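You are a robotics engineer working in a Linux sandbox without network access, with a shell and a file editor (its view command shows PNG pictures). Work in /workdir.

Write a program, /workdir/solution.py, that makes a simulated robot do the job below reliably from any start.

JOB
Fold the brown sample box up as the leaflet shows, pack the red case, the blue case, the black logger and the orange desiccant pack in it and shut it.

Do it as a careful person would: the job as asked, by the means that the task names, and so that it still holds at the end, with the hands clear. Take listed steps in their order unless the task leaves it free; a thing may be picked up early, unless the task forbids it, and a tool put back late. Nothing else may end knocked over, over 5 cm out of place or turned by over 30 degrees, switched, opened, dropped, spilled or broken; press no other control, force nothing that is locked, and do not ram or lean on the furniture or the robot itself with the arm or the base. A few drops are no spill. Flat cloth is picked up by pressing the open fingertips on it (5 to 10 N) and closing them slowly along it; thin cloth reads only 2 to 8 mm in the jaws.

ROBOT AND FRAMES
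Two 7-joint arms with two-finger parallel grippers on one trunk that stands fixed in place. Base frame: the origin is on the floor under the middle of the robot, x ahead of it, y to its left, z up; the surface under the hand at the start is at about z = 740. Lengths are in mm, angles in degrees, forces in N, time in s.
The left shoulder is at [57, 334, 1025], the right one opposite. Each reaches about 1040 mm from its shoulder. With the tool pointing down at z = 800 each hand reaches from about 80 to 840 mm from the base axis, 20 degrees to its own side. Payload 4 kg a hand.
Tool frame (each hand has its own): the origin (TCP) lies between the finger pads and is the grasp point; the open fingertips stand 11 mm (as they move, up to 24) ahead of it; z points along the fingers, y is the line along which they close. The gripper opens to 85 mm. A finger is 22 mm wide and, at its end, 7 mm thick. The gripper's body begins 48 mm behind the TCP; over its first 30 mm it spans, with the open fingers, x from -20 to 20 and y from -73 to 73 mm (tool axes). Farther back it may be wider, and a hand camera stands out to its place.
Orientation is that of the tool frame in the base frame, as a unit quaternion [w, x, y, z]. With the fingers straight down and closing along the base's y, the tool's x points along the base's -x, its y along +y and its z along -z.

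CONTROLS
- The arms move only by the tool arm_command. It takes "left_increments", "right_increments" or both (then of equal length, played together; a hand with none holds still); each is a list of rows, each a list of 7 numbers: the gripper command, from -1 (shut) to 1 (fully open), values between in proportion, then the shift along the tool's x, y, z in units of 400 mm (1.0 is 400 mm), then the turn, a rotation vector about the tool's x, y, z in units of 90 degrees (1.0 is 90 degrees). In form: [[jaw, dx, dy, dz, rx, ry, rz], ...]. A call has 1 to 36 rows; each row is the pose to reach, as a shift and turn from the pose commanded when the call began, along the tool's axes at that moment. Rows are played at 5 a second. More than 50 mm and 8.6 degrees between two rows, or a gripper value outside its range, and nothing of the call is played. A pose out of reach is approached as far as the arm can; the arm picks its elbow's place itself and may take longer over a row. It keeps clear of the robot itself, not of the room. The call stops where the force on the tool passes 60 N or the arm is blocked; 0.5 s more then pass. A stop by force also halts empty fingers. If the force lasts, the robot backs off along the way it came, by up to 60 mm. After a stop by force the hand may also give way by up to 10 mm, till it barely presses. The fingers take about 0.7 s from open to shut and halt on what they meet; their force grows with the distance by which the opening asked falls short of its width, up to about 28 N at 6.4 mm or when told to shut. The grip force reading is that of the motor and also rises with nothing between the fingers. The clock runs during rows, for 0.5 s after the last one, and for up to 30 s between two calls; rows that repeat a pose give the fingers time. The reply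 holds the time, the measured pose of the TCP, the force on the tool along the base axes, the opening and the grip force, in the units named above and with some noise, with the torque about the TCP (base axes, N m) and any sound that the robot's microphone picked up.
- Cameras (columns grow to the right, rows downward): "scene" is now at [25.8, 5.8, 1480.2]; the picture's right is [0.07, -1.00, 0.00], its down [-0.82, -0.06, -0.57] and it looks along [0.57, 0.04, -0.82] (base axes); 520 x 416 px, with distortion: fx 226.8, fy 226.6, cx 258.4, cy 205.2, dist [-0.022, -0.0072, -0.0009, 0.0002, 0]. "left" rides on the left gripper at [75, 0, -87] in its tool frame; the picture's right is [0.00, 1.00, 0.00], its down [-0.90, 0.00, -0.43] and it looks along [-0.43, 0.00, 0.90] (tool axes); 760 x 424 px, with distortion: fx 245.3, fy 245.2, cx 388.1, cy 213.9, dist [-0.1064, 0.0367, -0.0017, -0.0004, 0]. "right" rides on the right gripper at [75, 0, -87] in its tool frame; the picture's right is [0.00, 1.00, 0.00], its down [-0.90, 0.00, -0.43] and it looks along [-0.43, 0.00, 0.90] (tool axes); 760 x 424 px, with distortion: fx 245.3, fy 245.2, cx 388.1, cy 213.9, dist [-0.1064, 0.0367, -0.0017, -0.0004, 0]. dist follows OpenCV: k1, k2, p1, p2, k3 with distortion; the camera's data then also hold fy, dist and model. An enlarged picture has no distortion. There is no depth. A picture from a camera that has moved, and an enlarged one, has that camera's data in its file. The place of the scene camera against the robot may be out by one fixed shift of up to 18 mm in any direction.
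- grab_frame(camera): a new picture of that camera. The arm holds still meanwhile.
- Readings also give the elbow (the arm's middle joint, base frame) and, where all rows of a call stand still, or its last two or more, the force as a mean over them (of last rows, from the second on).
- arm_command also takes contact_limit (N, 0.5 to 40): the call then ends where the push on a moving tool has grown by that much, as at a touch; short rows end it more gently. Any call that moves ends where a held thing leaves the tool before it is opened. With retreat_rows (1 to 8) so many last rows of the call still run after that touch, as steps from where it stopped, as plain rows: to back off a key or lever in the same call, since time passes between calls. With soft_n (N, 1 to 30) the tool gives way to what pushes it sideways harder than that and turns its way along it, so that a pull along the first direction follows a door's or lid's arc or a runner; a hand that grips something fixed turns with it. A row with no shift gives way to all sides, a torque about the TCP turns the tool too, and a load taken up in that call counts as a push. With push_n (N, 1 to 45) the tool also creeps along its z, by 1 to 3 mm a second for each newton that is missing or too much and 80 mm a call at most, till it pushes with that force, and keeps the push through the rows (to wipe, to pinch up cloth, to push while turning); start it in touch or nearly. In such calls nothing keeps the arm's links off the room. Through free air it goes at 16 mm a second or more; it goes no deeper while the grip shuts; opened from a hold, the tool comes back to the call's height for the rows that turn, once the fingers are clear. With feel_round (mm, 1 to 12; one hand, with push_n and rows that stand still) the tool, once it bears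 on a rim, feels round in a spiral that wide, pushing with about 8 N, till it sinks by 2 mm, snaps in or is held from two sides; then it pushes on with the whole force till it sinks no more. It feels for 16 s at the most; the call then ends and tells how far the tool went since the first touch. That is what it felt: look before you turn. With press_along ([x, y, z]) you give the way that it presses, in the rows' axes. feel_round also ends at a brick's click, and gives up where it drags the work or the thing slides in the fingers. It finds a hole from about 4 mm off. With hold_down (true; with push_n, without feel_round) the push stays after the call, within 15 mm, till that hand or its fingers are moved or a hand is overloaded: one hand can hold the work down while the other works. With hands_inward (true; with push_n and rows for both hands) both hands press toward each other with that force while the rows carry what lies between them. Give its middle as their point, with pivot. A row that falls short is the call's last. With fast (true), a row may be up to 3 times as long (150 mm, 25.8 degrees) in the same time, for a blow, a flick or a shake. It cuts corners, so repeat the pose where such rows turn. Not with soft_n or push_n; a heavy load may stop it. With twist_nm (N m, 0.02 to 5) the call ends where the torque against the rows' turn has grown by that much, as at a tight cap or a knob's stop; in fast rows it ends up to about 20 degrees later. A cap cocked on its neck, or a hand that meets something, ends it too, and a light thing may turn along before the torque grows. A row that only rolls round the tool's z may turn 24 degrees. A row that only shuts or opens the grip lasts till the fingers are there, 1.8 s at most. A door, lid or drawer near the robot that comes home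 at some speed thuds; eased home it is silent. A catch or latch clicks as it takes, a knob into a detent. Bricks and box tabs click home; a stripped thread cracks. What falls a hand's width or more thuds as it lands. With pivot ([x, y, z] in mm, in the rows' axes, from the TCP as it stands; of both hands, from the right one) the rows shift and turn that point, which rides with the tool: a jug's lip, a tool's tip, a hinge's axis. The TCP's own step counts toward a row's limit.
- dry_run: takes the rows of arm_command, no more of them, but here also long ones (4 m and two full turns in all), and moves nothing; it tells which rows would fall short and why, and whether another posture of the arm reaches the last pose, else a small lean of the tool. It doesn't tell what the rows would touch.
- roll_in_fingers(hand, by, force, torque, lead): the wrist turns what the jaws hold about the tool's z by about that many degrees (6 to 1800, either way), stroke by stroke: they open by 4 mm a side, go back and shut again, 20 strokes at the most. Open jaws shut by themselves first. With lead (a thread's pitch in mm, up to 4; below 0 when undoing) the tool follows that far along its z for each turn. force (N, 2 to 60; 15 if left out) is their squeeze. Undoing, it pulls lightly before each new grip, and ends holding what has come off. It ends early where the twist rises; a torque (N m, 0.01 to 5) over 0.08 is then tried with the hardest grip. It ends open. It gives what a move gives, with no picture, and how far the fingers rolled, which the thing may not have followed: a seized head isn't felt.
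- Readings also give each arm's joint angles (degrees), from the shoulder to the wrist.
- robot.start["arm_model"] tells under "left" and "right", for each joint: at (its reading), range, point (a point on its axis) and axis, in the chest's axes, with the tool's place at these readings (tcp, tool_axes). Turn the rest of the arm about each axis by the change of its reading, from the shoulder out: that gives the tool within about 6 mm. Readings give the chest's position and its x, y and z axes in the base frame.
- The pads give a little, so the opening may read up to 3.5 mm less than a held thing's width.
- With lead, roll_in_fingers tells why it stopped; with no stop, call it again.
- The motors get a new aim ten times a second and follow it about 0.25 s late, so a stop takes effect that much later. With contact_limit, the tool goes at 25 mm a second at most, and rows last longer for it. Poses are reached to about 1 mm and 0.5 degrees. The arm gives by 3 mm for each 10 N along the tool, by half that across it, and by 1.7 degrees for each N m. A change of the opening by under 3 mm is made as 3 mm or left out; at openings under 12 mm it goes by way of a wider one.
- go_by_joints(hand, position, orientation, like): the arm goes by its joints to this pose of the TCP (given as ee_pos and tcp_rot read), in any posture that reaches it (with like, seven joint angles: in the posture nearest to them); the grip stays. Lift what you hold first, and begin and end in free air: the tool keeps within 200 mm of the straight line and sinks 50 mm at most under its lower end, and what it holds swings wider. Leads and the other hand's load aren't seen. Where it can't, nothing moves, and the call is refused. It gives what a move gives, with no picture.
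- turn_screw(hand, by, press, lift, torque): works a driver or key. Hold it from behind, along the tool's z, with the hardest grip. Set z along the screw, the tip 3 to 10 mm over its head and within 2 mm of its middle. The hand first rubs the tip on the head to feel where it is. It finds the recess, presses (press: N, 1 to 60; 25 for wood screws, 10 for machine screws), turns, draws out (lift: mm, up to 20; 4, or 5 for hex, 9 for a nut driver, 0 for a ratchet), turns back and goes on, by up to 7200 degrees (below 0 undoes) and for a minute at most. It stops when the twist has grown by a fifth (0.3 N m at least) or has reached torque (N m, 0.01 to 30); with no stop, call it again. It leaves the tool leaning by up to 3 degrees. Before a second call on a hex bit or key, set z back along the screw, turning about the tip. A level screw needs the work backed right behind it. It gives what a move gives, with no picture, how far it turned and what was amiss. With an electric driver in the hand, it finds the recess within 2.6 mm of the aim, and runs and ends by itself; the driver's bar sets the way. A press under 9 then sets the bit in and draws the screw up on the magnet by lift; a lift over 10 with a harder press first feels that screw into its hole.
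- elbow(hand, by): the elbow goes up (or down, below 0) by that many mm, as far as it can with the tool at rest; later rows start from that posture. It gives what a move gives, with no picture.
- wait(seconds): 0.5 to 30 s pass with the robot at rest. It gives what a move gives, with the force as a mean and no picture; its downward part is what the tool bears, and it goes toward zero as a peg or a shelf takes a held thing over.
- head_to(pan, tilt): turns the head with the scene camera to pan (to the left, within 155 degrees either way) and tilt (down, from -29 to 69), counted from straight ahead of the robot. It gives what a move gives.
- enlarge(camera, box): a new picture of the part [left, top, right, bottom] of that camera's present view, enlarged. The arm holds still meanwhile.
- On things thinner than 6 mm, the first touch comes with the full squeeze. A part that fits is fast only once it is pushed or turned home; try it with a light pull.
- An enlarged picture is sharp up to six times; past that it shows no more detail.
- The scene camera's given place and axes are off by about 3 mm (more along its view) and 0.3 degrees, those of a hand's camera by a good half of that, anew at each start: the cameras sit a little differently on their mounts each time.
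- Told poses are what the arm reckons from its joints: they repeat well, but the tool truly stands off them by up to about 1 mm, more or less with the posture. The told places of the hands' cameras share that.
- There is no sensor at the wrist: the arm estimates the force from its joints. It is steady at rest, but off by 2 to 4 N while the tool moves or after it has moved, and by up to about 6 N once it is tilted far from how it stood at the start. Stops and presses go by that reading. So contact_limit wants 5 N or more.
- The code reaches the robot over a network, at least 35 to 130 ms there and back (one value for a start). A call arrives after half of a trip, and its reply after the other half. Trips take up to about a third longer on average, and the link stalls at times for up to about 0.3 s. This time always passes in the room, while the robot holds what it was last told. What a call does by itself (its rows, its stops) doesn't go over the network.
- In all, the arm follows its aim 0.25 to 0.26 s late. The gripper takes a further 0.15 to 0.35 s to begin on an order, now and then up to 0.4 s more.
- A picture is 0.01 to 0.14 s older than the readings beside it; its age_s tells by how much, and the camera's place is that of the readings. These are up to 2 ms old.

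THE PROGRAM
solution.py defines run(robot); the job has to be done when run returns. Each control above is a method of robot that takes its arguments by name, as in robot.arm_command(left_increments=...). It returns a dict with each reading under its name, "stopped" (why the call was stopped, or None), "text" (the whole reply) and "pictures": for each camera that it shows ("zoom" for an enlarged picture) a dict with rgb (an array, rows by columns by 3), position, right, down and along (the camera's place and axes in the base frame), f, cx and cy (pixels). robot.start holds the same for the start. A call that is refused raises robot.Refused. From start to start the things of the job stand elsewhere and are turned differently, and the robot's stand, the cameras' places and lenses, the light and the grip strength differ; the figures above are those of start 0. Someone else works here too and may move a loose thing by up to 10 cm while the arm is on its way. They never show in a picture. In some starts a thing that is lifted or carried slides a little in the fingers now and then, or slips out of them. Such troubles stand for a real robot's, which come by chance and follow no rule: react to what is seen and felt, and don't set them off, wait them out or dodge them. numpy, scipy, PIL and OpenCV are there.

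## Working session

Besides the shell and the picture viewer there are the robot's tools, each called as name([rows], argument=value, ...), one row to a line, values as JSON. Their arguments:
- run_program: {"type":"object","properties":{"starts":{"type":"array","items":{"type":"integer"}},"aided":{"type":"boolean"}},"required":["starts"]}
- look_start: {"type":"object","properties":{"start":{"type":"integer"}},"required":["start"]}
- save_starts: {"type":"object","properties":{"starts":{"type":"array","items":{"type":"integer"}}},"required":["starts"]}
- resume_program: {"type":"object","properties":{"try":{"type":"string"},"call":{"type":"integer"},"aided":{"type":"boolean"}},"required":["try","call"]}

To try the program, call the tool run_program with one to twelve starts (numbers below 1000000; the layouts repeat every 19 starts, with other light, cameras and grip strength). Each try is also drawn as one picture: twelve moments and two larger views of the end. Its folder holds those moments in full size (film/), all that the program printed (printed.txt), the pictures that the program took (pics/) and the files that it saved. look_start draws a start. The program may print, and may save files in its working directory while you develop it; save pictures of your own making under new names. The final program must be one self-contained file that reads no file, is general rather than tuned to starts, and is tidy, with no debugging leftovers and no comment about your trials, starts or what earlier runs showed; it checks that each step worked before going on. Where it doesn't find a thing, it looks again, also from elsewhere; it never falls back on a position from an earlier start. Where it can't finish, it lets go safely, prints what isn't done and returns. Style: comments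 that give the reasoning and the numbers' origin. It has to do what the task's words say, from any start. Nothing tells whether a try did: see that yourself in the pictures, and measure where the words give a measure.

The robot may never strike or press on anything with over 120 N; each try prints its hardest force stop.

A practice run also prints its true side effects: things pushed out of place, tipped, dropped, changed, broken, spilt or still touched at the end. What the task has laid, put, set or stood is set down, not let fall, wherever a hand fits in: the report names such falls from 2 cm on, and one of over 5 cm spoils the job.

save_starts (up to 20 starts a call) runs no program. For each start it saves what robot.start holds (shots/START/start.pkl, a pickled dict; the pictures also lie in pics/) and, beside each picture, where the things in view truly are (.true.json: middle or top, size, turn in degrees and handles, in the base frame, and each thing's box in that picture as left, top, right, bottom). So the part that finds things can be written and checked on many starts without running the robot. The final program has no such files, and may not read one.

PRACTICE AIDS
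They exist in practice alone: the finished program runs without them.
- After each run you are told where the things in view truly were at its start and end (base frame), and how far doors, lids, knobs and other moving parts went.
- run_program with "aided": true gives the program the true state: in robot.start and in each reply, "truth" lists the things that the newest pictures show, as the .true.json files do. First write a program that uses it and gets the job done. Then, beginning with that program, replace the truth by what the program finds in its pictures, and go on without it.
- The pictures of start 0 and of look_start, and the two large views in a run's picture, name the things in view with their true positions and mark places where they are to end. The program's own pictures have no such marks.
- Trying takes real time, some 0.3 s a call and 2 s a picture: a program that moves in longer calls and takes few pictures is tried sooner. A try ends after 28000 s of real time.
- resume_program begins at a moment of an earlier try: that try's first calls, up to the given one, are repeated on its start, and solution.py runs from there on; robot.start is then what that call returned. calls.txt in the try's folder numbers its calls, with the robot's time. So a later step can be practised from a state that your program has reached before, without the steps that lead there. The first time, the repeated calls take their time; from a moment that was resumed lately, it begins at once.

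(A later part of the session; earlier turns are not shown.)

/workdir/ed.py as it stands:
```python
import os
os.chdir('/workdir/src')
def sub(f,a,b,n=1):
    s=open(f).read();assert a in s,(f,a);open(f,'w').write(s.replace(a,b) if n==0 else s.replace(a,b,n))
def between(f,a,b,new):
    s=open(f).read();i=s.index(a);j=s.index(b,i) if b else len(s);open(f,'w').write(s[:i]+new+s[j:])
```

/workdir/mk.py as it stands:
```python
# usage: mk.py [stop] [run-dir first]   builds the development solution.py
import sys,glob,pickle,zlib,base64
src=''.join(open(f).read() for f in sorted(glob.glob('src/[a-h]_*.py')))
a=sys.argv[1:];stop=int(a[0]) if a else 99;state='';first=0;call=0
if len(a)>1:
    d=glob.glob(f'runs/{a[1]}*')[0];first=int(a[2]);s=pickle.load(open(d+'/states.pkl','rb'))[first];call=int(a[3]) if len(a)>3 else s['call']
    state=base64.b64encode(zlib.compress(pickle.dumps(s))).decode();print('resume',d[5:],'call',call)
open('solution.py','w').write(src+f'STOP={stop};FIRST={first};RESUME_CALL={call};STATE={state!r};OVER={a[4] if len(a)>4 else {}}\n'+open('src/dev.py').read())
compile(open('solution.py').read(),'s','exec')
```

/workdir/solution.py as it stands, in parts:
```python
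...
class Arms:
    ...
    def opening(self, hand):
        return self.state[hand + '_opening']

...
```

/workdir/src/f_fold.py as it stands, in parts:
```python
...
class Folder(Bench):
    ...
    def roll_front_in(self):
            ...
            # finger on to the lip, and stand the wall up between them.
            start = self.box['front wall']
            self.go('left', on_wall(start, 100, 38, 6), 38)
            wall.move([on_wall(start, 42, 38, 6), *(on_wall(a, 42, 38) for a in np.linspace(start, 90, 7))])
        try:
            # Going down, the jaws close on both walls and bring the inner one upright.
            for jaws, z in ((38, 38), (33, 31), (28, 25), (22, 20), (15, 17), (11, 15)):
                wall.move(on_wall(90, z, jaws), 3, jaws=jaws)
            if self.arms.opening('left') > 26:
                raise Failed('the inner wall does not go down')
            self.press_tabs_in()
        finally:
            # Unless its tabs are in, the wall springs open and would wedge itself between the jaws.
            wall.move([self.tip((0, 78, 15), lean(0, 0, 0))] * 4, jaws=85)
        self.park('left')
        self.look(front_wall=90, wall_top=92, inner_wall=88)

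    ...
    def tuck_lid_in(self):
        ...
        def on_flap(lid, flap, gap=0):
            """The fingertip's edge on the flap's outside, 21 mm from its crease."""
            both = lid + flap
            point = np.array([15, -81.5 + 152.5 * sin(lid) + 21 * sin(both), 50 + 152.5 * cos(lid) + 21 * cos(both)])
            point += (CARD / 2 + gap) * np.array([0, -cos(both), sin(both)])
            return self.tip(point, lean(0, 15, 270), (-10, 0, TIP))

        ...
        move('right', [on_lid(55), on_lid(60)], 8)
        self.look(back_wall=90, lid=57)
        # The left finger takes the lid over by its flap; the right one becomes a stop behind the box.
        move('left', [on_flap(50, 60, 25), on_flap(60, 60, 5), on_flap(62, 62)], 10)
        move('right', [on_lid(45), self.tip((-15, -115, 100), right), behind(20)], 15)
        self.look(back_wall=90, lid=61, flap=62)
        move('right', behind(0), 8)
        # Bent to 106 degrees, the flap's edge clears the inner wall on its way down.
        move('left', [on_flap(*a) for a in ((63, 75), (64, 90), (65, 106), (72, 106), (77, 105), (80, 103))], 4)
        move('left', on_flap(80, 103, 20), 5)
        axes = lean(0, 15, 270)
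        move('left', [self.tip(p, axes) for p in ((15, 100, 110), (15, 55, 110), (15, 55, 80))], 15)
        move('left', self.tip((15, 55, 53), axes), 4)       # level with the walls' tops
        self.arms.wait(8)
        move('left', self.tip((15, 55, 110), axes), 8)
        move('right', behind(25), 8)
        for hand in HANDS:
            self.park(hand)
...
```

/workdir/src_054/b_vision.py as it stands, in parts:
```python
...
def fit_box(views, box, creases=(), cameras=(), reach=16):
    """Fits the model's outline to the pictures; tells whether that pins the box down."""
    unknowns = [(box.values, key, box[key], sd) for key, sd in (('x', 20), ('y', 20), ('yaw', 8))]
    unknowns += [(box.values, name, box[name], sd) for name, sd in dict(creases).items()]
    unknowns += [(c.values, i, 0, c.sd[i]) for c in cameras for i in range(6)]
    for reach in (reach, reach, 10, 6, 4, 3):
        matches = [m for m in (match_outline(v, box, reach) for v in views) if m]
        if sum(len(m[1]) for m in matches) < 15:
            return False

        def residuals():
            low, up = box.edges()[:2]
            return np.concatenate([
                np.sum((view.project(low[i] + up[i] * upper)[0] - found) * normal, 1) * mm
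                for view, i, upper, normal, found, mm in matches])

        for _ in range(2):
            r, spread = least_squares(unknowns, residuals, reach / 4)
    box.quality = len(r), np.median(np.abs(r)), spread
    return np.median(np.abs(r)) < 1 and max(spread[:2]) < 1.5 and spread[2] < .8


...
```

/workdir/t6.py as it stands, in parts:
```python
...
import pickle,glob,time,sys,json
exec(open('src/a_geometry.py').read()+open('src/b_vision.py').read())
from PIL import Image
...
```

```bash
cd /workdir; cut -c1-200 runs/055_start9/log.txt | sed -E 's/\[ +/[/g; s/ +/ /g; s/(fbe|ffe|nbe|nfe|fs|ns)=[0-9]+(\/[0-9]+\*?)? ?//g' | head -70
```

```text
===== 10 roll the inner wall in and lock it call 201 t 381.4
202 go:784<roll_front_in:1171 L[-0.4 170.5 121.6] e[-0. 0.2 0.2] F[1.9 -0.6 0.7] w30 hF[-1. -3. 27.] | fw=50 iw=8 wt=2
203 go:790<roll_front_in:1171 L[0.1 185.1 54.8] e[0.1 -0.5 0.3] F[0.5 0.8 1.1] w46 hF[-1. -3. 27.] | fw=50 iw=8 wt=2
204 roll_front_in:1172<until:1050 L[-0.3 110.5 81. ] e[-0.3 -0.1 0.5] F[1.5 2.4 -1. ] w46 hF[-1. -3. 27.] | fw=85 iw=16 wt=5
205 roll_front_in:1173<until:1050 L[0.3 74.3 41.2] e[0.2 -1.3 3.5] F[0.4 0. 5.6] w46 hF[-1. -3. 27.] | fw=91 iw=97 wt=16
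206 roll_front_in:1184<until:1050 L[-0. 63.8 37.9] e[-0.2 -0.7 1.1] F[0.8 0.6 5. ] w48 hF[-1. -3. 27.] | fw=91 iw=99 wt=12
207 roll_front_in:1184<until:1050 L[0. 67.9 37.1] e[-0.2 0.8 6.8] F[-1. 5.8 12.6] w32 hF[-1. -3. 27.] | fw=91 iw=110 wt=12
208 roll_front_in:1184<until:1050 L[0.4 69. 34.1] e[0.2 -0.5 9.4] F[-0.8 4.5 15.5] w30 hF[-1. -3. 27.] | fw=91 iw=114 wt=15
209 roll_front_in:1184<until:1050 L[0.4 71.2 32.2] e[0.2 -1.2 12.1] F[-1.4 4.6 18.8] w26 hF[-1. -3. 27.] | fw=90 iw=119 wt=18
210 roll_front_in:1184<until:1050 L[0.4 73. 31.1] e[0.3 -2.9 13.8] F[-1.5 1.8 20.4] w23 hF[-1. -3. 27.] | fw=90 iw=121 wt=23
211 roll_front_in:1184<until:1050 L[0.4 75.6 27. ] e[0.2 -2.4 11.7] F[-1.4 1.8 16. ] w17 hF[-1. -3. 28.] | fw=90 iw=125 wt=33
212 press_tabs_in:1198<roll_front_in:1187 R[66. 77.5 76. ] e[0.7 -0.6 1. ] F[-1.3 -0.9 -0.6] w0 | fw=90 iw=122 wt=50
214 LOOK press_tabs_in:1200<roll_front_in:1187 0.7s at [418.5 -191.7 -0.9] ERR[-0.5 -0.7 0.1] n189 r0.32 fw=90/90 wt=53/50 iw=121/122 
215 press:802<press:1719 R[65.9 78. 68.1] e[0.7 -0.1 1.1] F[-0.1 -1.1 0.6] w0 | fw=90 iw=121 wt=51
216 press:806<press:1719 R[66.2 78.5 56.2] e[1.1 0.4 1.9] F[-2.2 -0.9 2. ] w0 | fw=90 iw=121 wt=52
217 press:806<press:1719 R[66.1 78.5 55.4] e[0.9 0.3 5.1] F[-3.6 -2.1 9.3] w0 | fw=90 iw=121 wt=53
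218 press_tabs_in:1202<roll_front_in:1187 R[65.9 78.3 75.8] e[0.7 0.2 0.8] F[-1. -0.8 -0.3] w0 | fw=90 iw=121 wt=53
219 go:784<park:797 R[65.5 77.1 111.8] e[0.3 -1. 1.3] F[-1.5 -0.4 -0.1] w0 | fw=90 iw=121 wt=53
220 go:790<park:797 R[-0.2 -231. 189.5] e[-0.3 -1. -0.6] F[-2. 0.4 0.9] w0 | fw=90 iw=121 wt=54
221 settle:626<go:793 R[-0.2 -229.6 189.6] e[-0.3 0.4 -0.5] F[-1.4 -0.4 0.3] w0 | fw=90 iw=121 wt=54
222 roll_front_in:1190<until:1050 L[0.4 78.1 16. ] e[0.4 0.2 1. ] F[-1.9 -1.3 0.2] w85 | fw=52 iw=71 wt=29
223 go:784<park:797 L[0.1 77.6 107.3] e[0.1 -0.3 1.3] F[1.2 1.1 -0.6] w85 | fw=52 iw=71 wt=29
225 go:790<park:797 L[-0.3 230. 190.3] e[-0.3 0.1 0.2] F[3. -1.5 1. ] w85 | fw=52 iw=71 wt=29
228 LOOK roll_front_in:1192<until:1050 0.9s at [417.9 -195.1 -1. ] ERR[-0.1 -1.1 0. ] n317 r0.37 fw=53/52 wt=12/29* iw=89/71* 
229 go:790<hold:827 R[1.1 -33.5 70. ] e[0.9 1.3 -0.1] F[-0.2 -0.4 -1.3] w0 | fw=52 iw=71 wt=29
230 settle:626<go:793 R[-0.1 -35.8 71. ] e[-0.2 -0.9 0.9] F[-0.8 -0. -1.1] w0 | fw=52 iw=71 wt=29
231 settle:626<go:793 R[-0. -34.7 69.4] e[-0.1 0.2 -0.6] F[-0.7 -0.4 -1.4] w0 | fw=52 iw=71 wt=29
233 LOOK hold:828<roll_front_in:1159 0.3s at [417.4 -195.1 -1.1] ERR[-0.6 -1.1 -0.1] n212 r0.40 fw=53/52 wt=12/29* iw=88/71* 
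234 press:802<press:1719 R[0.4 -34.3 14.7] e[0.3 0.6 -0.4] F[-1. -0.3 -0.7] w0 | fw=52 iw=71 
235 press:806<press:1719 R[0.4 -34.2 8.8] e[0.2 0.5 12.6] F[-3.7 -3.8 31.8] w0 | fw=52 iw=71 
237 LOOK hold:832<roll_front_in:1159 0.3s at [417.6 -195.1 -1.1] ERR[-0.4 -1.1 -0.1] n197 r0.34 fw=53/52 wt=12 iw=88/71* 
239 go:790<roll_front_in:1179 L[-0.6 131.2 86.4] e[-0.7 -0.3 0.5] F[2.4 -2.1 3.3] w38 hF[-3. -3. 32.] | fw=52 iw=71 wt=29
240 roll_front_in:1180<until:1050 L[0.3 65. 42.2] e[0.3 0.6 1.4] F[1. 1.7 0.4] w38 hF[-4. -3. 32.] | fw=90 iw=79 wt=32
241 roll_front_in:1184<until:1050 L[-0.1 65.1 38.3] e[-0.2 0.7 1.5] F[2.4 -0.2 2.3] w38 hF[-4. -3. 32.] | fw=90 iw=83 wt=33
242 roll_front_in:1184<until:1050 L[-0.4 67.7 31.4] e[-0.5 0.8 1.1] F[2.4 1.8 3.4] w32 hF[-4. -4. 32.] | fw=90 iw=94 wt=36
243 roll_front_in:1184<until:1050 L[0.2 70.5 28.2] e[0. 1. 3.5] F[2.5 4.6 6.4] w27 hF[-4. -4. 32.] | fw=90 iw=102 wt=40
244 roll_front_in:1184<until:1050 L[-0.1 73.2 22.7] e[-0.2 0.8 2.6] F[2. 2.6 4.3] w23 hF[-3. -4. 32.] | fw=90 iw=112 wt=41
245 roll_front_in:1184<until:1050 L[-0.7 74.6 19.3] e[-0.9 -1.4 2. ] F[0.5 -1.4 1.4] w25 hF[-3. -3. 32.] | fw=89 iw=112 wt=44
246 roll_front_in:1184<until:1050 L[-0.4 78.5 16.4] e[-0.4 0.4 1.1] F[-1.2 -0.6 3.4] w12 hF[-3. -3. 32.] | fw=91 iw=123 wt=52
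247 press_tabs_in:1198<roll_front_in:1187 R[66.2 78.8 75.3] e[1.1 0.8 0.3] F[-0.8 -0.7 -0.2] w0 | fw=90 iw=121 wt=54
249 LOOK press_tabs_in:1200<roll_front_in:1187 0.7s at [418.8 -195.5 -1.1] ERR[-0.2 -0.5 -0.1] n191 r0.30 fw=91/90 wt=53/54 iw=120/121 
250 press:802<press:1719 R[66. 78.9 67.6] e[0.9 0.7 0.6] F[-1. -0.8 -0.4] w0 | fw=90 iw=121 wt=54
251 press:806<press:1719 R[65.9 79.5 55.1] e[0.8 1.2 10.7] F[-4.9 -1.3 18.8] w0 | fw=90 iw=120 wt=57
 ! 252 ['heard: click, click', 'stopped in row 2 (left hand): the held thing left the tool; the commanded pose is now the measured one']
253 press:806<press:1719 R[67.1 79.7 51.5] e[2. 1.5 17.5] F[-7. -4.7 34.5] w0 | fw=90 iw=89 wt=92
254 press:806<press:1719 R[67.2 79.7 51.3] e[2.1 1.5 19.3] F[-7.6 -5.2 36.4] w0 | fw=90 iw=87 wt=93
255 press_tabs_in:1202<roll_front_in:1187 R[65.3 79.1 73.4] e[0.2 1.1 -1.5] F[0. -0.9 -0.9] w0 | fw=89 iw=86 wt=93
256 go:784<park:797 R[64.5 79.5 109.6] e[-0.6 1.5 -0.8] F[-1. -0.4 -0.5] w0 | fw=89 iw=86 wt=93
257 go:790<park:797 R[-0.6 -228.7 189.3] e[-0.6 1.4 -0.7] F[-0.7 1.4 -0.3] w0 | fw=89 iw=86 wt=93
258 settle:626<go:793 R[0.3 -230. 190.5] e[0.3 0.1 0.5] F[-1.2 0.5 -1.8] w0 | fw=89 iw=86 wt=93
259 roll_front_in:1190<until:1050 L[-0.9 77.8 14.4] e[-0.7 -0.1 -0.6] F[0.3 -2. 0. ] w85 | fw=89 iw=86 wt=93
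260 go:784<park:797 L[-0.4 77.8 106.3] e[-0.2 -0.1 0.3] F[-1. -1.1 -0.5] w85 | fw=89 iw=86 wt=93
262 go:790<park:797 L[-0. 229.5 189.5] e[-0.1 -0.5 -0.5] F[-0.2 -3.1 2.7] w85 | fw=89 iw=86 wt=93
265 LOOK roll_front_in:1192<until:1050 0.9s at [421.4 -197. -0.1] ERR[-0.6 -1. -0.1] n387 r0.42 fw=91/89 wt=92/93 iw=88/86 
265 DONE at [421.4 -197. -0.1] ERR[-0.6 -1. -0.1] n387 r0.42 fw=91/89 wt=92/93 iw=88/86 
===== 11 slide the tray into reach call 265 t 488.5
266 go:790<slide:905 R[0.2 -299.8 70.1] e[0.2 0.3 0.1] F[-0.6 0.5 -1.5] w0 | fw=89 iw=86 wt=93
267 go:790<slide:905 L[-0.6 29.8 69.5] e[-0.5 -0.1 -0.5] F[1.2 -1.3 0.3] w0 | fw=89 iw=86 wt=93
270 LOOK slide:906<attempt:1592 0.4s at [421.5 -196.7 -0.1] ERR[-0.5 -0.7 -0.1] n311 r0.39 fw=90/89 wt=92/93 iw=88/86 
271 press:802<press:1719 L[-0.2 29.6 14.3] e[-0.1 -0.3 -0.7] F[1.1 -0.9 1.5] w0 | fw=89 iw=86 wt=93
272 press:806<press:1719 L[-0.9 29.9 5.9] e[-0.8 -0. 4.9] F[-0.4 4.2 10.3] w0 | fw=89 iw=86 wt=93
273 press:806<press:1719 L[-0.9 29.9 5.8] e[-0.8 -0. 6.8] F[-0.9 5.2 12.5] w0 | fw=89 iw=86 wt=93
274 press:802<press:1719 R[0.9 -300.1 15.1] e[0.8 -0.1 0.1] F[-1. 0.8 0. ] w0 | fw=89 iw=86 wt=93
275 press:806<press:1719 R[0.4 -299.8 5.7] e[0.3 0.3 4.7] F[-2.1 0.9 8.8] w0 | fw=89 iw=86 wt=93
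276 press:806<press:1719 R[0.5 -299.8 5.5] e[0.3 0.3 6.6] F[-3. 1.4 12.9] w0 | fw=89 iw=86 wt=93
277 PLAY L[411.1 -97.8 768.9] e[1. -4.2 7.1] F[-0.3 -6.6 10.4] R[413. -444. 768.4] e[2.8 -5.5 6.6] F[0. -6.2 14.1] [417. -148. 0.]
278 PLAY L[410.8 -92.2 768.8] e[1.7 -2.7 7. ] F[0.3 -3. 8.5] R[410.4 -437.7 768.6] e[3.1 -4.7 6.8] F[2.2 -4.9 11.9] [416. -144. 0.]
279 slide:921<attempt:1592 L[-3.8 45.5 107.2] e[-0.9 0.5 0. ] F[0.6 -0.8 -1. ] w0 | fw=89 iw=86 wt=93
280 slide:921<attempt:1592 R[-4.8 -283.5 107.3] e[-0.2 0.2 0.2] F[-1.4 0.3 0.2] w0 | fw=89 iw=86 wt=93
283 LOOK slide:922<attempt:1592 0.4s at [415.2 -142.7 -0.5] ERR[0.2 -0.7 -0.5] n322 r0.37 fw=89/89 wt=92/93 iw=88/86 
```

```bash
cd /workdir; python3 - <<'EOF'
from ed import *
sub('f_fold.py',"""            if self.arms.opening('left') > 26:
""","""            if self.arms.opening('left') > 32:       # they normally come to 17 mm
""")
EOF
python3 mk.py 99 045_start9 18; python3 - <<'EOF'
s=open('solution.py').read()
a="((63, 75), (64, 90), (65, 106), (72, 106), (77, 105), (80, 103))"
assert a in s
s=s.replace(a,"HL.pop(0)").replace("on_flap(80, 103, 20)","on_flap(*HM.pop(0))")
s+=f"\nHL=[((63,62),(70,58),(75,50)),{a},{a},{a}];HM=[(75,50,20)]+[(80,103,20)]*3\n"
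open('solution.py','w').write(s)
EOF
```

```text
resume 045_start9 call 476
```

resume_program(try="045_start9", call=476, aided=true)

```text
start 9: the program ran to its end; ended at 975 s after 66 calls; force stops 0; side effects: none; picture: runs/056_start9/film.png
truly, at the start (base frame, mm): brown sample box middle [458.0, -215.0, 741.0], turned 169.0 degrees; red case middle [601.0, 157.0, 755.0], turned -106.0 degrees; brown sample box inside top [458.0, -217.0, 743.0], turned 169.0 degrees; blue case middle [669.0, 133.0, 755.0], turned -113.0 degrees; black logger middle [737.0, 109.0, 754.0], turned -107.0 degrees; orange desiccant pack middle [805.0, 85.0, 755.0], turned -111.0 degrees; manifold y valve middle [632.0, 379.0, 785.0], turned 90.0 degrees; manifold y valve middle [632.0, 451.0, 785.0], turned 90.0 degrees; brown sample box back wall middle [439.0, -319.0, 741.0], turned to -0.0 degrees (shut 90.0, open 0.0); manifold y valve middle [732.0, 379.0, 785.0], turned 90.0 degrees; brown sample box left back ear middle [552.0, -340.0, 741.0], turned to 0.0 degrees (shut 90.0, open 0.0); goods board middle [703.0, 121.0, 743.0], turned -109.0 degrees; brown sample box left side middle [572.0, -237.0, 741.0], turned to 0.0 degrees (shut 90.0, open 0.0); brown sample box right back ear middle [325.0, -297.0, 741.0], turned to 0.0 degrees (shut 90.0, open 0.0); brown sample box lid middle [420.0, -418.0, 741.0], turned to 0.0 degrees (shut 90.0, open 0.0); brown sample box right side middle [345.0, -194.0, 741.0], turned to 0.0 degrees (shut 90.0, open 0.0)
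truly, at the end (base frame, mm): brown sample box middle [418.0, -124.0, 741.0], turned 179.0 degrees; brown sample box wall top middle [419.0, -45.0, 789.0], turned to 92.0 degrees (shut 90.0, open 0.0); brown sample box front wall middle [419.0, -42.0, 766.0], turned to 89.4 degrees (shut 90.0, open 0.0); brown sample box back wall middle [416.0, -206.0, 766.0], turned to 87.4 degrees (shut 90.0, open 0.0); brown sample box inner wall middle [419.0, -49.0, 766.0], turned to 87.1 degrees (shut 90.0, open 0.0); brown sample box lid flap middle [419.0, -53.0, 769.0], turned to 86.8 degrees (shut 90.0, open 0.0); brown sample box right front ear middle [357.0, -44.0, 766.0], turned to 89.6 degrees (shut 90.0, open 0.0); brown sample box lid middle [418.0, -131.0, 789.0], turned to 92.8 degrees (shut 90.0, open 0.0); brown sample box left lid wing middle [503.0, -129.0, 771.0], turned to 94.8 degrees (shut 90.0, open 0.0); brown sample box right lid wing middle [332.0, -126.0, 771.0], turned to 93.6 degrees (shut 90.0, open 0.0); brown sample box right side middle [326.0, -122.0, 766.0], turned to 89.6 degrees (shut 90.0, open 0.0); brown sample box left side middle [509.0, -126.0, 766.0], turned to 89.5 degrees (shut 90.0, open 0.0); goods board middle [707.0, 130.0, 743.0], turned -105.0 degrees; manifold y valve middle [632.0, 379.0, 785.0], turned 90.0 degrees; leaflet middle [779.0, -219.0, 873.0], turned -82.0 degrees; manifold y valve middle [632.0, 451.0, 785.0], turned 90.0 degrees
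truly, parts that move: brown sample box back wall turns from 90 (shut) to 0 (open) degrees: -0 at the start, -0 to 90.5 on the way, 87.4 at the end; brown sample box left back ear turns from 90 (shut) to 0 (open) degrees: 0 at the start, 0 to 90 on the way, 89.4 at the end; brown sample box left side turns from 90 (shut) to 0 (open) degrees: 0 at the start, 0 to 89.7 on the way, 89.5 at the end; brown sample box right back ear turns from 90 (shut) to 0 (open) degrees: 0 at the start, 0 to 90.1 on the way, 89.4 at the end; brown sample box lid turns from 90 (shut) to 0 (open) degrees: 0 at the start, 0 to 92.8 on the way, 92.8 at the end; brown sample box right side turns from 90 (shut) to 0 (open) degrees: 0 at the start, 0 to 89.7 on the way, 89.6 at the end; brown sample box left lid wing turns from 90 (shut) to 0 (open) degrees: 0.9 at the start, 0.9 to 160.9 on the way, 94.8 at the end; brown sample box lid flap turns from 90 (shut) to 0 (open) degrees: 51.3 at the start, 51.1 to 99.3 on the way, 86.8 at the end
finished 542
```

```bash
cd /workdir; cut -c1-260 runs/056_start9/log.txt | sed -E 's/\[ +/[/g; s/ +/ /g; s/(fbe|ffe|nbe|nfe|fs|ns|iw|wt)=[0-9]+(\/[0-9]+\*?)? ?//g' | head -70
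```

```text
===== 18 shut the lid call 476 t 842.0
477 go:790<tuck_lid_in:1318 L[45.3 86.1 67.1] e[0.4 0.1 0.9] F[1.7 -0. -0.7] w0 | fw=96 flap=51 fw=89 lid=5 nw=94 
479 LOOK tuck_lid_in:1319<until:1050 0.3s at [416. -147.8 0.8] ERR[0. -0.8 -0.2] n263 r0.39 fw=89/89 bw=32 lid=0/5 flap=54/51 nw=97/94 fw=98/96
480 tuck_lid_in:1320<until:1050 L[45.3 86. 48.7] e[0.2 0. 4.4] F[1.3 -0.3 9.2] w0 | fw=96 flap=51 fw=90 lid=5 nw=94 
481 go:784<tuck_lid_in:1321 R[-0.3 -230. 201.1] e[-0.3 -0.1 0.8] F[0. 0.7 -1.5] w0 | fw=96 flap=51 fw=90 lid=5 nw=94 
482 go:790<tuck_lid_in:1321 R[-14.7 -329.6 14.5] e[0.1 0.4 0.5] F[-0.4 -0.2 0.3] w0 | flap=51 fw=90 lid=5 nw=94 
483 tuck_lid_in:1322<until:1050 R[-14.7 -82.7 132. ] e[0.2 -0.1 0.3] F[-0.4 -2.4 -0.5] w0 | bw=83 fw=96 flap=51 fw=90 lid=16 nw=94 
485 tuck_lid_in:1325<until:1050 R[-14. -21.9 103.9] e[0.9 -0.1 0.7] F[-0. -2.2 0.4] w0 | bw=90 fw=96 flap=51 fw=89 lid=48 nw=94 
486 tuck_lid_in:1326<until:1050 L[45.3 125.2 150.5] e[0.4 0. 0.5] F[0.7 -0.3 0.9] w0 | bw=90 fw=96 flap=51 lid=48 nw=94 
487 tuck_lid_in:1327<until:1050 R[-14. -14.1 92.8] e[0.9 -0.7 0.8] F[0.4 -1.7 0.3] w0 | bw=90 fw=96 flap=51 lid=57 nw=94 
490 LOOK tuck_lid_in:1328<until:1050 0.9s at [415.8 -147. 0.7] ERR[-0.2 -1. -0.3] n271 r0.36 fw=91 bw=90/90 lid=58/57 flap=51/51 nw=97/94 fw=98/96
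491 tuck_lid_in:1330<until:1050 L[15.6 81.1 109.4] e[0.7 0.1 0.9] F[0.2 1. 2.7] w0 | bw=88 fw=96 flap=61 fw=89 lid=64 nw=94 
492 tuck_lid_in:1331<until:1050 R[-14.9 -111.1 40.3] e[-0. 0.1 0.3] F[0.6 -0. -0.8] w0 | bw=88 fw=96 flap=60 fw=89 lid=64 
495 LOOK tuck_lid_in:1332<until:1050 0.9s at [415.8 -147.4 0.5] ERR[-0.2 -0.4 -0.5] n299 r0.40 fw=90/89 bw=87/88 lid=65/64 flap=57/60 nw=97/94 fw=98/96
496 tuck_lid_in:1333<until:1050 R[-13.7 -92.6 40.2] e[1.2 -1.4 0.2] F[-0.5 -0.9 -0.6] w0 | bw=88 fw=96 flap=61 fw=89 lid=63 nw=94 
497 tuck_lid_in:1335<until:1050 L[14.7 94.2 76.4] e[-0.3 0.7 0.4] F[1.8 1.6 1. ] w0 | bw=90 fw=96 flap=60 fw=89 lid=73 nw=94 
 MOVED 498 blue case [453.0, -121.0, 752.0] 0.0 -> [456.0, -103.0, 752.0] -1.0 0
 MOVED 498 black logger [375.0, -122.0, 751.0] 1.0 -> [377.0, -102.0, 751.0] -1.0 0
 MOVED 498 orange pack [376.0, -179.0, 752.0] 0.0 -> [377.0, -159.0, 752.0] -1.0 0
498 tuck_lid_in:1336<until:1050 L[15.3 104.7 92.5] e[0.3 -0.3 0.1] F[0.3 -2.1 0.4] w0 | bw=64 fw=96 fw=89 lid=38 nw=94 
499 tuck_lid_in:1338<until:1050 L[14.7 54.9 79.8] e[-0.2 -0.1 -0.2] F[1.6 -0.3 0.7] w0 | bw=63 fw=96 fw=89 lid=38 nw=94 
500 tuck_lid_in:1339<until:1050 L[15.2 54.8 52.9] e[0.3 -0.2 -0.1] F[2.2 0.2 2. ] w0 | bw=63 fw=89 lid=38 nw=94 
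502 tuck_lid_in:1341<until:1050 L[15.3 55. 110.5] e[0.3 0. 0.5] F[-0.1 -0.8 -1.6] w0 | bw=63 fw=96 flap=52 fw=89 lid=38 nw=94 
503 tuck_lid_in:1342<until:1050 R[-14. -117. 39.9] e[0.8 -0.8 -0.1] F[0.1 -0.3 -1.6] w0 | bw=49 fw=96 fw=89 lid=38 nw=94 
504 go:790<park:797 L[0.5 229.8 191. ] e[0.5 -0.2 1. ] F[1.8 -0.1 0.6] w0 | bw=49 fw=96 flap=52 lid=38 nw=94 
505 go:784<park:797 R[-14.2 -117.2 111. ] e[0.6 -1. 0.7] F[-0.4 0.5 -0.6] w0 | bw=49 fw=96 flap=52 fw=89 lid=38 nw=94 
506 go:790<park:797 R[-0.5 -230.7 190.4] e[-0.6 -0.7 0.4] F[0.3 0.2 -0.7] w0 | bw=49 fw=96 flap=52 fw=89 lid=38 nw=94 
 MOVED 507 red case [450.0, -181.0, 752.0] 1.0 -> [451.0, -162.0, 752.0] -1.0 0
509 LOOK tuck_lid_in:1345<until:1050 1.0s at [417.3 -127.2 -0.9] ERR[-0.7 -1.2 0.1] n320 r0.43 fw=89/89 bw=49/49 lid=38/38 flap=82/52* nw=97/94 fw=97/96
510 go:790<tuck_lid_in:1318 L[44.9 86.1 66.5] e[-0.1 -0. 0.3] F[0.6 -0.2 -0.4] w0 | fw=96 flap=52 fw=89 lid=38 
512 LOOK tuck_lid_in:1319<until:1050 0.3s at [417.9 -126.5 -0.8] ERR[-0.1 -0.5 0.2] n248 r0.29 fw=90/89 bw=49 lid=37/38 flap=82/52* nw=97 fw=98/96
513 tuck_lid_in:1320<until:1050 L[45.2 85.6 48.4] e[0.1 -0.4 4.1] F[-1.8 -0.2 7. ] w0 | fw=96 flap=52 fw=89 lid=38 
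514 go:784<tuck_lid_in:1321 R[3.7 -250.6 201. ] e[-0.2 0.2 0.7] F[-0.1 0.2 -0.8] w0 | fw=96 flap=52 fw=89 lid=38 
515 go:790<tuck_lid_in:1321 R[-14.6 -330.4 14.2] e[0.3 -0.4 0.2] F[0.4 0.5 -0.4] w0 | bw=49 fw=96 fw=89 
516 tuck_lid_in:1322<until:1050 R[-14.4 -82.8 131.4] e[0.5 -0.2 -0.3] F[-0.8 -0.4 -1.2] w0 | bw=64 fw=96 flap=52 fw=89 lid=44 nw=94 
518 tuck_lid_in:1325<until:1050 R[-14.2 -21.9 103.8] e[0.7 -0.1 0.6] F[-1.4 0.4 0.1] w0 | bw=82 fw=96 flap=52 fw=89 lid=60 nw=94 
519 tuck_lid_in:1326<until:1050 L[45.6 125.2 150.9] e[0.6 0.1 0.9] F[1.2 -2. 0. ] w0 | bw=82 fw=96 flap=52 lid=60 nw=94 
520 tuck_lid_in:1327<until:1050 R[-13.7 -13.5 92.4] e[1.2 -0. 0.4] F[-0.7 -0.4 1.1] w0 | bw=86 fw=96 flap=52 lid=65 nw=94 
523 LOOK tuck_lid_in:1328<until:1050 0.9s at [417.5 -126.8 -0.8] ERR[-0.5 -0.8 0.2] n250 r0.36 fw=91 bw=85/86 lid=66/65 flap=82/52* nw=97/94 fw=98/96
524 tuck_lid_in:1330<until:1050 L[15.6 81.2 108.6] e[0.5 0.1 0.1] F[0.4 0.8 3.5] w0 | bw=84 fw=96 flap=54 fw=89 lid=68 nw=94 
525 tuck_lid_in:1331<until:1050 R[-14. -111.6 40. ] e[0.9 -0.4 0. ] F[-0.3 -0. -1.1] w0 | bw=84 fw=96 flap=54 fw=89 lid=68 
528 LOOK tuck_lid_in:1332<until:1050 1.0s at [417.8 -126.8 -1. ] ERR[-0.2 -0.8 0. ] n312 r0.36 fw=90/89 bw=83/84 lid=69/68 flap=52/54 nw=97/94 fw=98/96
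 MOVED 529 black logger [378.0, -101.0, 751.0] -1.0 -> [378.0, -99.0, 751.0] -1.0 0
529 tuck_lid_in:1333<until:1050 R[-14.3 -92. 39.9] e[0.6 -0.8 -0.1] F[-0.2 -2.1 -1.7] w0 | bw=88 fw=96 flap=63 fw=89 lid=64 nw=94 
530 tuck_lid_in:1335<until:1050 L[15.5 79.7 52.7] e[0.6 0.7 -0.1] F[1.7 2.7 2. ] w0 | bw=86 fw=96 flap=99 fw=89 lid=83 
531 tuck_lid_in:1336<until:1050 L[15.1 98.4 52.2] e[0.3 -0.4 0.4] F[0.9 -2. 1.3] w0 | bw=86 fw=96 flap=92 fw=89 lid=83 nw=94 
532 tuck_lid_in:1338<until:1050 L[15.5 54.3 80.4] e[0.5 -0.7 0.4] F[2.1 -2. 3.4] w0 | bw=86 fw=96 flap=92 fw=89 lid=83 
533 tuck_lid_in:1339<until:1050 L[15.2 55.4 53.5] e[0.3 0.3 0.5] F[1.6 -0.9 2.7] w0 | bw=87 fw=95 flap=87 fw=89 lid=93 
535 tuck_lid_in:1341<until:1050 L[15.3 54.8 110.8] e[0.3 -0.3 0.8] F[0. -2.6 -1.4] w0 | bw=87 flap=87 fw=89 lid=93 nw=94 
536 tuck_lid_in:1342<until:1050 R[-13.9 -116.7 40. ] e[1.1 -0.5 0. ] F[-0.4 -0. -0.3] w0 | bw=87 fw=95 flap=87 fw=89 lid=93 
537 go:790<park:797 L[-0.3 229.7 190.9] e[-0.3 -0.2 0.8] F[1.7 -1.1 2.2] w0 | bw=87 fw=95 flap=87 lid=93 nw=94 
538 go:784<park:797 R[-14.3 -116.9 110.2] e[0.6 -0.6 -0.1] F[0.2 -0.1 -0.7] w0 | bw=87 fw=95 flap=87 lid=93 nw=94 
539 go:790<park:797 R[-0.3 -230.6 190.5] e[-0.4 -0.6 0.5] F[-0.1 -0.3 -0.9] w0 | bw=87 fw=95 flap=87 fw=89 lid=93 nw=94 
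542 LOOK tuck_lid_in:1345<until:1050 1.0s at [418. -124.3 -1.4] ERR[-0. -0.3 -0.4] n386 r0.49 fw=91/89 bw=87/87 lid=90/93 flap=84/87 nw=97/94 fw=98/95
542 DONE at [418. -124.3 -1.4] ERR[-0. -0.3 -0.4] n386 r0.49 fw=91/89 bw=87/87 lid=90/93 flap=84/87 nw=97/94 fw=98/95
PRINT 542 finished 542
```

View /workdir/runs/056_start9/film.png

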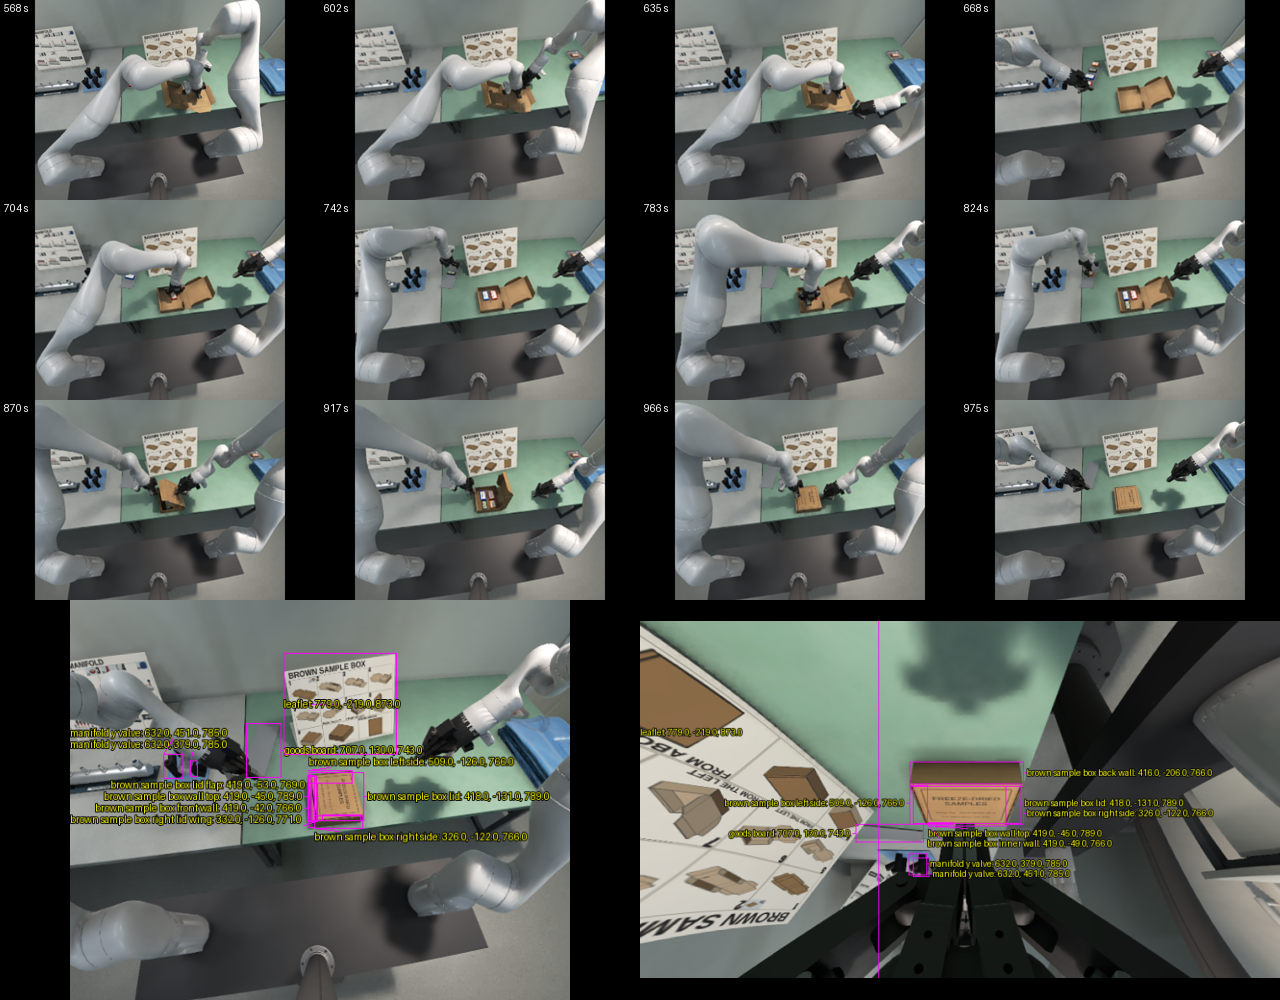

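```bash
cd /workdir; python3 - <<'EOF'
from ed import *
sub('b_vision.py',"    box.quality = len(r), np.median(np.abs(r)), spread\n","")
import os; os.chdir('/workdir')
s=open('mk.py').read()
s=s.replace("a=sys.argv[1:]","src=src.replace('    return np.median(np.abs(r)) < 1 and','    box.quality = len(r), np.median(np.abs(r)), spread\\n    return np.median(np.abs(r)) < 1 and')\na=sys.argv[1:]")
open('mk.py','w').write(s)
EOF
python3 mk.py; grep -n "box.quality" solution.py
```

```text
310:    box.quality = len(r), np.median(np.abs(r)), spread
```

run_program(starts=[203,197,198,194,192,193,190,206,208,196,205,191], aided=true)

```text
start 203: the program ran to its end; ended at 960 s after 533 calls; force stops 0; side effects: none; picture: runs/057_start203/film.png
truly, at the start (base frame, mm): brown sample box middle [459.0, -264.0, 741.0], turned 164.0 degrees; red case middle [383.0, 114.0, 755.0], turned -98.0 degrees; brown sample box inside top [459.0, -265.0, 743.0], turned 164.0 degrees; blue case middle [454.0, 100.0, 755.0], turned -105.0 degrees; black logger middle [524.0, 86.0, 754.0], turned -99.0 degrees; orange desiccant pack middle [595.0, 73.0, 755.0], turned -103.0 degrees; brown sample box left back ear middle [541.0, -397.0, 741.0], turned to 0.0 degrees (shut 90.0, open 0.0); brown sample box back wall middle [430.0, -366.0, 741.0], turned to -0.0 degrees (shut 90.0, open 0.0); brown sample box left side middle [571.0, -296.0, 741.0], turned to 0.0 degrees (shut 90.0, open 0.0); goods board middle [489.0, 93.0, 743.0], turned -101.0 degrees; manifold y valve middle [582.0, 329.0, 785.0], turned 90.0 degrees; brown sample box left lid wing middle [503.0, -494.0, 741.0], turned to 0.0 degrees (shut 90.0, open 0.0); leaflet middle [725.0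, -254.0, 873.0], turned -95.0 degrees; brown sample box lid middle [403.0, -462.0, 741.0], turned to 0.0 degrees (shut 90.0, open 0.0); manifold y valve middle [682.0, 329.0, 785.0], turned 90.0 degrees; brown sample box left front ear middle [600.0, -192.0, 741.0], turned to -0.0 degrees (shut 90.0, open 0.0)
truly, at the end (base frame, mm): brown sample box middle [410.0, -111.0, 741.0], turned 178.0 degrees; goods board middle [489.0, 93.0, 743.0], turned -101.0 degrees; brown sample box wall top middle [412.0, -33.0, 790.0], turned to 89.3 degrees (shut 90.0, open 0.0); brown sample box front wall middle [412.0, -30.0, 766.0], turned to 89.4 degrees (shut 90.0, open 0.0); brown sample box back wall middle [407.0, -194.0, 766.0], turned to 87.4 degrees (shut 90.0, open 0.0); brown sample box inner wall middle [412.0, -37.0, 766.0], turned to 89.9 degrees (shut 90.0, open 0.0); brown sample box lid flap middle [412.0, -41.0, 769.0], turned to 86.7 degrees (shut 90.0, open 0.0); brown sample box right front ear middle [350.0, -31.0, 766.0], turned to 89.6 degrees (shut 90.0, open 0.0); brown sample box right back ear middle [343.0, -188.0, 766.0], turned to 89.4 degrees (shut 90.0, open 0.0); brown sample box lid middle [410.0, -118.0, 789.0], turned to 92.9 degrees (shut 90.0, open 0.0); manifold y valve middle [582.0, 329.0, 785.0], turned 90.0 degrees; brown sample box left lid wing middle [496.0, -118.0, 771.0], turned to 93.3 degrees (shut 90.0, open 0.0); brown sample box right lid wing middle [324.0, -113.0, 771.0], turned to 93.5 degrees (shut 90.0, open 0.0); brown sample box right side middle [318.0, -109.0, 766.0], turned to 89.3 degrees (shut 90.0, open 0.0); brown sample box left side middle [502.0, -114.0, 766.0], turned to 89.3 degrees (shut 90.0, open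 0.0); manifold y valve middle [582.0, 401.0, 785.0], turned 90.0 degrees
truly, parts that move: brown sample box left back ear turns from 90 (shut) to 0 (open) degrees: 0 at the start, -26.8 to 146.5 on the way, 89.4 at the end; brown sample box back wall turns from 90 (shut) to 0 (open) degrees: -0 at the start, -1.2 to 90.5 on the way, 87.4 at the end; brown sample box left side turns from 90 (shut) to 0 (open) degrees: 0 at the start, 0 to 145.8 on the way, 89.3 at the end; brown sample box left lid wing turns from 90 (shut) to 0 (open) degrees: 0 at the start, 0 to 160.1 on the way, 93.3 at the end; brown sample box lid turns from 90 (shut) to 0 (open) degrees: 0 at the start, -0.3 to 92.9 on the way, 92.9 at the end; brown sample box left front ear turns from 90 (shut) to 0 (open) degrees: -0 at the start, -26.8 to 146.2 on the way, 89.6 at the end; brown sample box right back ear turns from 90 (shut) to 0 (open) degrees: 0 at the start, -56.8 to 143.6 on the way, 89.4 at the end; brown sample box front wall turns from 90 (shut) to 0 (open) degrees: -0 at the start, -0.2 to 90.7 on the way, 89.4 at the end
finished 533

start 197: the program ran to its end; ended at 1067 s after 586 calls; force stops 0; side effects: none; picture: runs/057_start197/film.png
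truly, at the start (base frame, mm): brown sample box middle [495.0, -130.0, 741.0], turned 167.0 degrees; red case middle [574.0, 129.0, 755.0], turned -86.0 degrees; brown sample box inside top [495.0, -131.0, 743.0], turned 167.0 degrees; blue case middle [646.0, 131.0, 755.0], turned -93.0 degrees; black logger middle [718.0, 132.0, 754.0], turned -87.0 degrees; orange desiccant pack middle [790.0, 134.0, 755.0], turned -91.0 degrees; brown sample box left side middle [608.0, -155.0, 741.0], turned to 0.0 degrees (shut 90.0, open 0.0); brown sample box back wall middle [471.0, -233.0, 741.0], turned to -0.0 degrees (shut 90.0, open 0.0); brown sample box left back ear middle [584.0, -258.0, 741.0], turned to 0.0 degrees (shut 90.0, open 0.0); brown sample box front wall middle [519.0, -27.0, 741.0], turned to -0.0 degrees (shut 90.0, open 0.0); leaflet middle [764.0, -198.0, 873.0], turned -90.0 degrees; brown sample box right side middle [382.0, -104.0, 741.0], turned to 0.0 degrees (shut 90.0, open 0.0); brown sample box left front ear middle [631.0, -51.0, 741.0], turned to -0.0 degrees (shut 90.0, open 0.0); brown sample box wall top middle [525.0, 0.0, 741.0], turned to -0.0 degrees (shut 90.0, open 0.0); manifold y valve middle [632.0, 429.0, 785.0], turned 90.0 degrees; brown sample box right back ear middle [359.0, -206.0, 741.0], turned to 0.0 degrees (shut 90.0, open 0.0)
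truly, at the end (base frame, mm): brown sample box middle [460.0, -105.0, 741.0], turned 178.0 degrees; brown sample box wall top middle [462.0, -26.0, 789.0], turned to 91.9 degrees (shut 90.0, open 0.0); brown sample box front wall middle [463.0, -23.0, 766.0], turned to 89.4 degrees (shut 90.0, open 0.0); brown sample box inner wall middle [462.0, -30.0, 766.0], turned to 87.4 degrees (shut 90.0, open 0.0); brown sample box back wall middle [457.0, -187.0, 766.0], turned to 87.4 degrees (shut 90.0, open 0.0); brown sample box lid flap middle [462.0, -34.0, 769.0], turned to 86.5 degrees (shut 90.0, open 0.0); brown sample box right front ear middle [400.0, -24.0, 766.0], turned to 89.6 degrees (shut 90.0, open 0.0); brown sample box right back ear middle [393.0, -181.0, 766.0], turned to 89.4 degrees (shut 90.0, open 0.0); brown sample box lid middle [460.0, -112.0, 789.0], turned to 92.9 degrees (shut 90.0, open 0.0); goods board middle [682.0, 131.0, 743.0], turned -89.0 degrees; brown sample box right lid wing middle [374.0, -106.0, 771.0], turned to 94.7 degrees (shut 90.0, open 0.0); brown sample box left lid wing middle [546.0, -111.0, 771.0], turned to 93.5 degrees (shut 90.0, open 0.0); brown sample box left side middle [552.0, -107.0, 766.0], turned to 89.5 degrees (shut 90.0, open 0.0); brown sample box right side middle [368.0, -102.0, 766.0], turned to 89.5 degrees (shut 90.0, open 0.0); leaflet middle [764.0, -198.0, 873.0], turned -90.0 degrees; manifold y valve middle [632.0, 429.0, 785.0], turned 90.0 degrees
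truly, parts that move: brown sample box left side turns from 90 (shut) to 0 (open) degrees: 0 at the start, 0 to 144.2 on the way, 89.5 at the end; brown sample box back wall turns from 90 (shut) to 0 (open) degrees: -0 at the start, -1.6 to 90.5 on the way, 87.4 at the end; brown sample box left back ear turns from 90 (shut) to 0 (open) degrees: 0 at the start, -22.5 to 146.4 on the way, 89.4 at the end; brown sample box front wall turns from 90 (shut) to 0 (open) degrees: -0 at the start, -0.2 to 90.5 on the way, 89.4 at the end; brown sample box right side turns from 90 (shut) to 0 (open) degrees: 0 at the start, 0 to 156.1 on the way, 89.5 at the end; brown sample box left front ear turns from 90 (shut) to 0 (open) degrees: -0 at the start, -22.5 to 144.7 on the way, 89.6 at the end; brown sample box wall top turns from 90 (shut) to 0 (open) degrees: -0 at the start, -2.2 to 94.6 on the way, 91.9 at the end; brown sample box right back ear turns from 90 (shut) to 0 (open) degrees: 0 at the start, -63.3 to 141.9 on the way, 89.4 at the end
finished 586

start 198: the program ran to its end; ended at 842 s after 482 calls; force stops 0; side effects: none; picture: runs/057_start198/film.png
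truly, at the start (base frame, mm): brown sample box middle [491.0, -186.0, 741.0], turned -177.0 degrees; red case middle [558.0, 140.0, 755.0], turned -67.0 degrees; brown sample box inside top [491.0, -188.0, 743.0], turned -177.0 degrees; blue case middle [626.0, 164.0, 755.0], turned -74.0 degrees; black logger middle [693.0, 189.0, 754.0], turned -68.0 degrees; orange desiccant pack middle [761.0, 213.0, 755.0], turned -72.0 degrees; brown sample box left side middle [606.0, -180.0, 741.0], turned to 0.0 degrees (shut 90.0, open 0.0); brown sample box front wall middle [485.0, -81.0, 741.0], turned to -0.0 degrees (shut 90.0, open 0.0); brown sample box back wall middle [496.0, -292.0, 741.0], turned to -0.0 degrees (shut 90.0, open 0.0); brown sample box wall top middle [483.0, -53.0, 741.0], turned to -0.0 degrees (shut 90.0, open 0.0); brown sample box left front ear middle [600.0, -73.0, 741.0], turned to -0.0 degrees (shut 90.0, open 0.0); brown sample box right side middle [375.0, -193.0, 741.0], turned to 0.0 degrees (shut 90.0, open 0.0); brown sample box left back ear middle [612.0, -285.0, 741.0], turned to 0.0 degrees (shut 90.0, open 0.0); brown sample box inner wall middle [482.0, -26.0, 741.0], turned to -0.0 degrees (shut 90.0, open 0.0); brown sample box right front ear middle [369.0, -85.0, 741.0], turned to -0.0 degrees (shut 90.0, open 0.0); brown sample box right back ear middle [381.0, -298.0, 741.0], turned to 0.0 degrees (shut 90.0, open 0.0)
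truly, at the end (base frame, mm): brown sample box middle [444.0, -139.0, 741.0], turned 180.0 degrees; red case middle [558.0, 140.0, 755.0], turned -67.0 degrees; brown sample box inside top [444.0, -141.0, 743.0], turned 180.0 degrees; blue case middle [626.0, 164.0, 755.0], turned -74.0 degrees; black logger middle [693.0, 189.0, 754.0], turned -68.0 degrees; orange desiccant pack middle [761.0, 213.0, 755.0], turned -72.0 degrees; brown sample box lid middle [444.0, -346.0, 741.0], turned to 0.0 degrees (shut 90.0, open 0.0); brown sample box wall top middle [444.0, -29.0, 783.0], turned to 40.0 degrees (shut 90.0, open 0.0); brown sample box lid flap middle [444.0, -442.0, 741.0], turned to -0.0 degrees (shut 90.0, open 0.0); brown sample box inner wall middle [444.0, -51.0, 793.0], turned to 71.7 degrees (shut 90.0, open 0.0); brown sample box right lid wing middle [338.0, -349.0, 742.0], turned to 0.0 degrees (shut 90.0, open 0.0); brown sample box left lid wing middle [549.0, -349.0, 742.0], turned to 0.0 degrees (shut 90.0, open 0.0); brown sample box front wall middle [444.0, -43.0, 761.0], turned to 52.2 degrees (shut 90.0, open 0.0); brown sample box back wall middle [444.0, -245.0, 741.0], turned to 0.0 degrees (shut 90.0, open 0.0); brown sample box right back ear middle [378.0, -220.0, 766.0], turned to 84.4 degrees (shut 90.0, open 0.0); brown sample box left back ear middle [509.0, -219.0, 767.0], turned to 86.4 degrees (shut 90.0, open 0.0)
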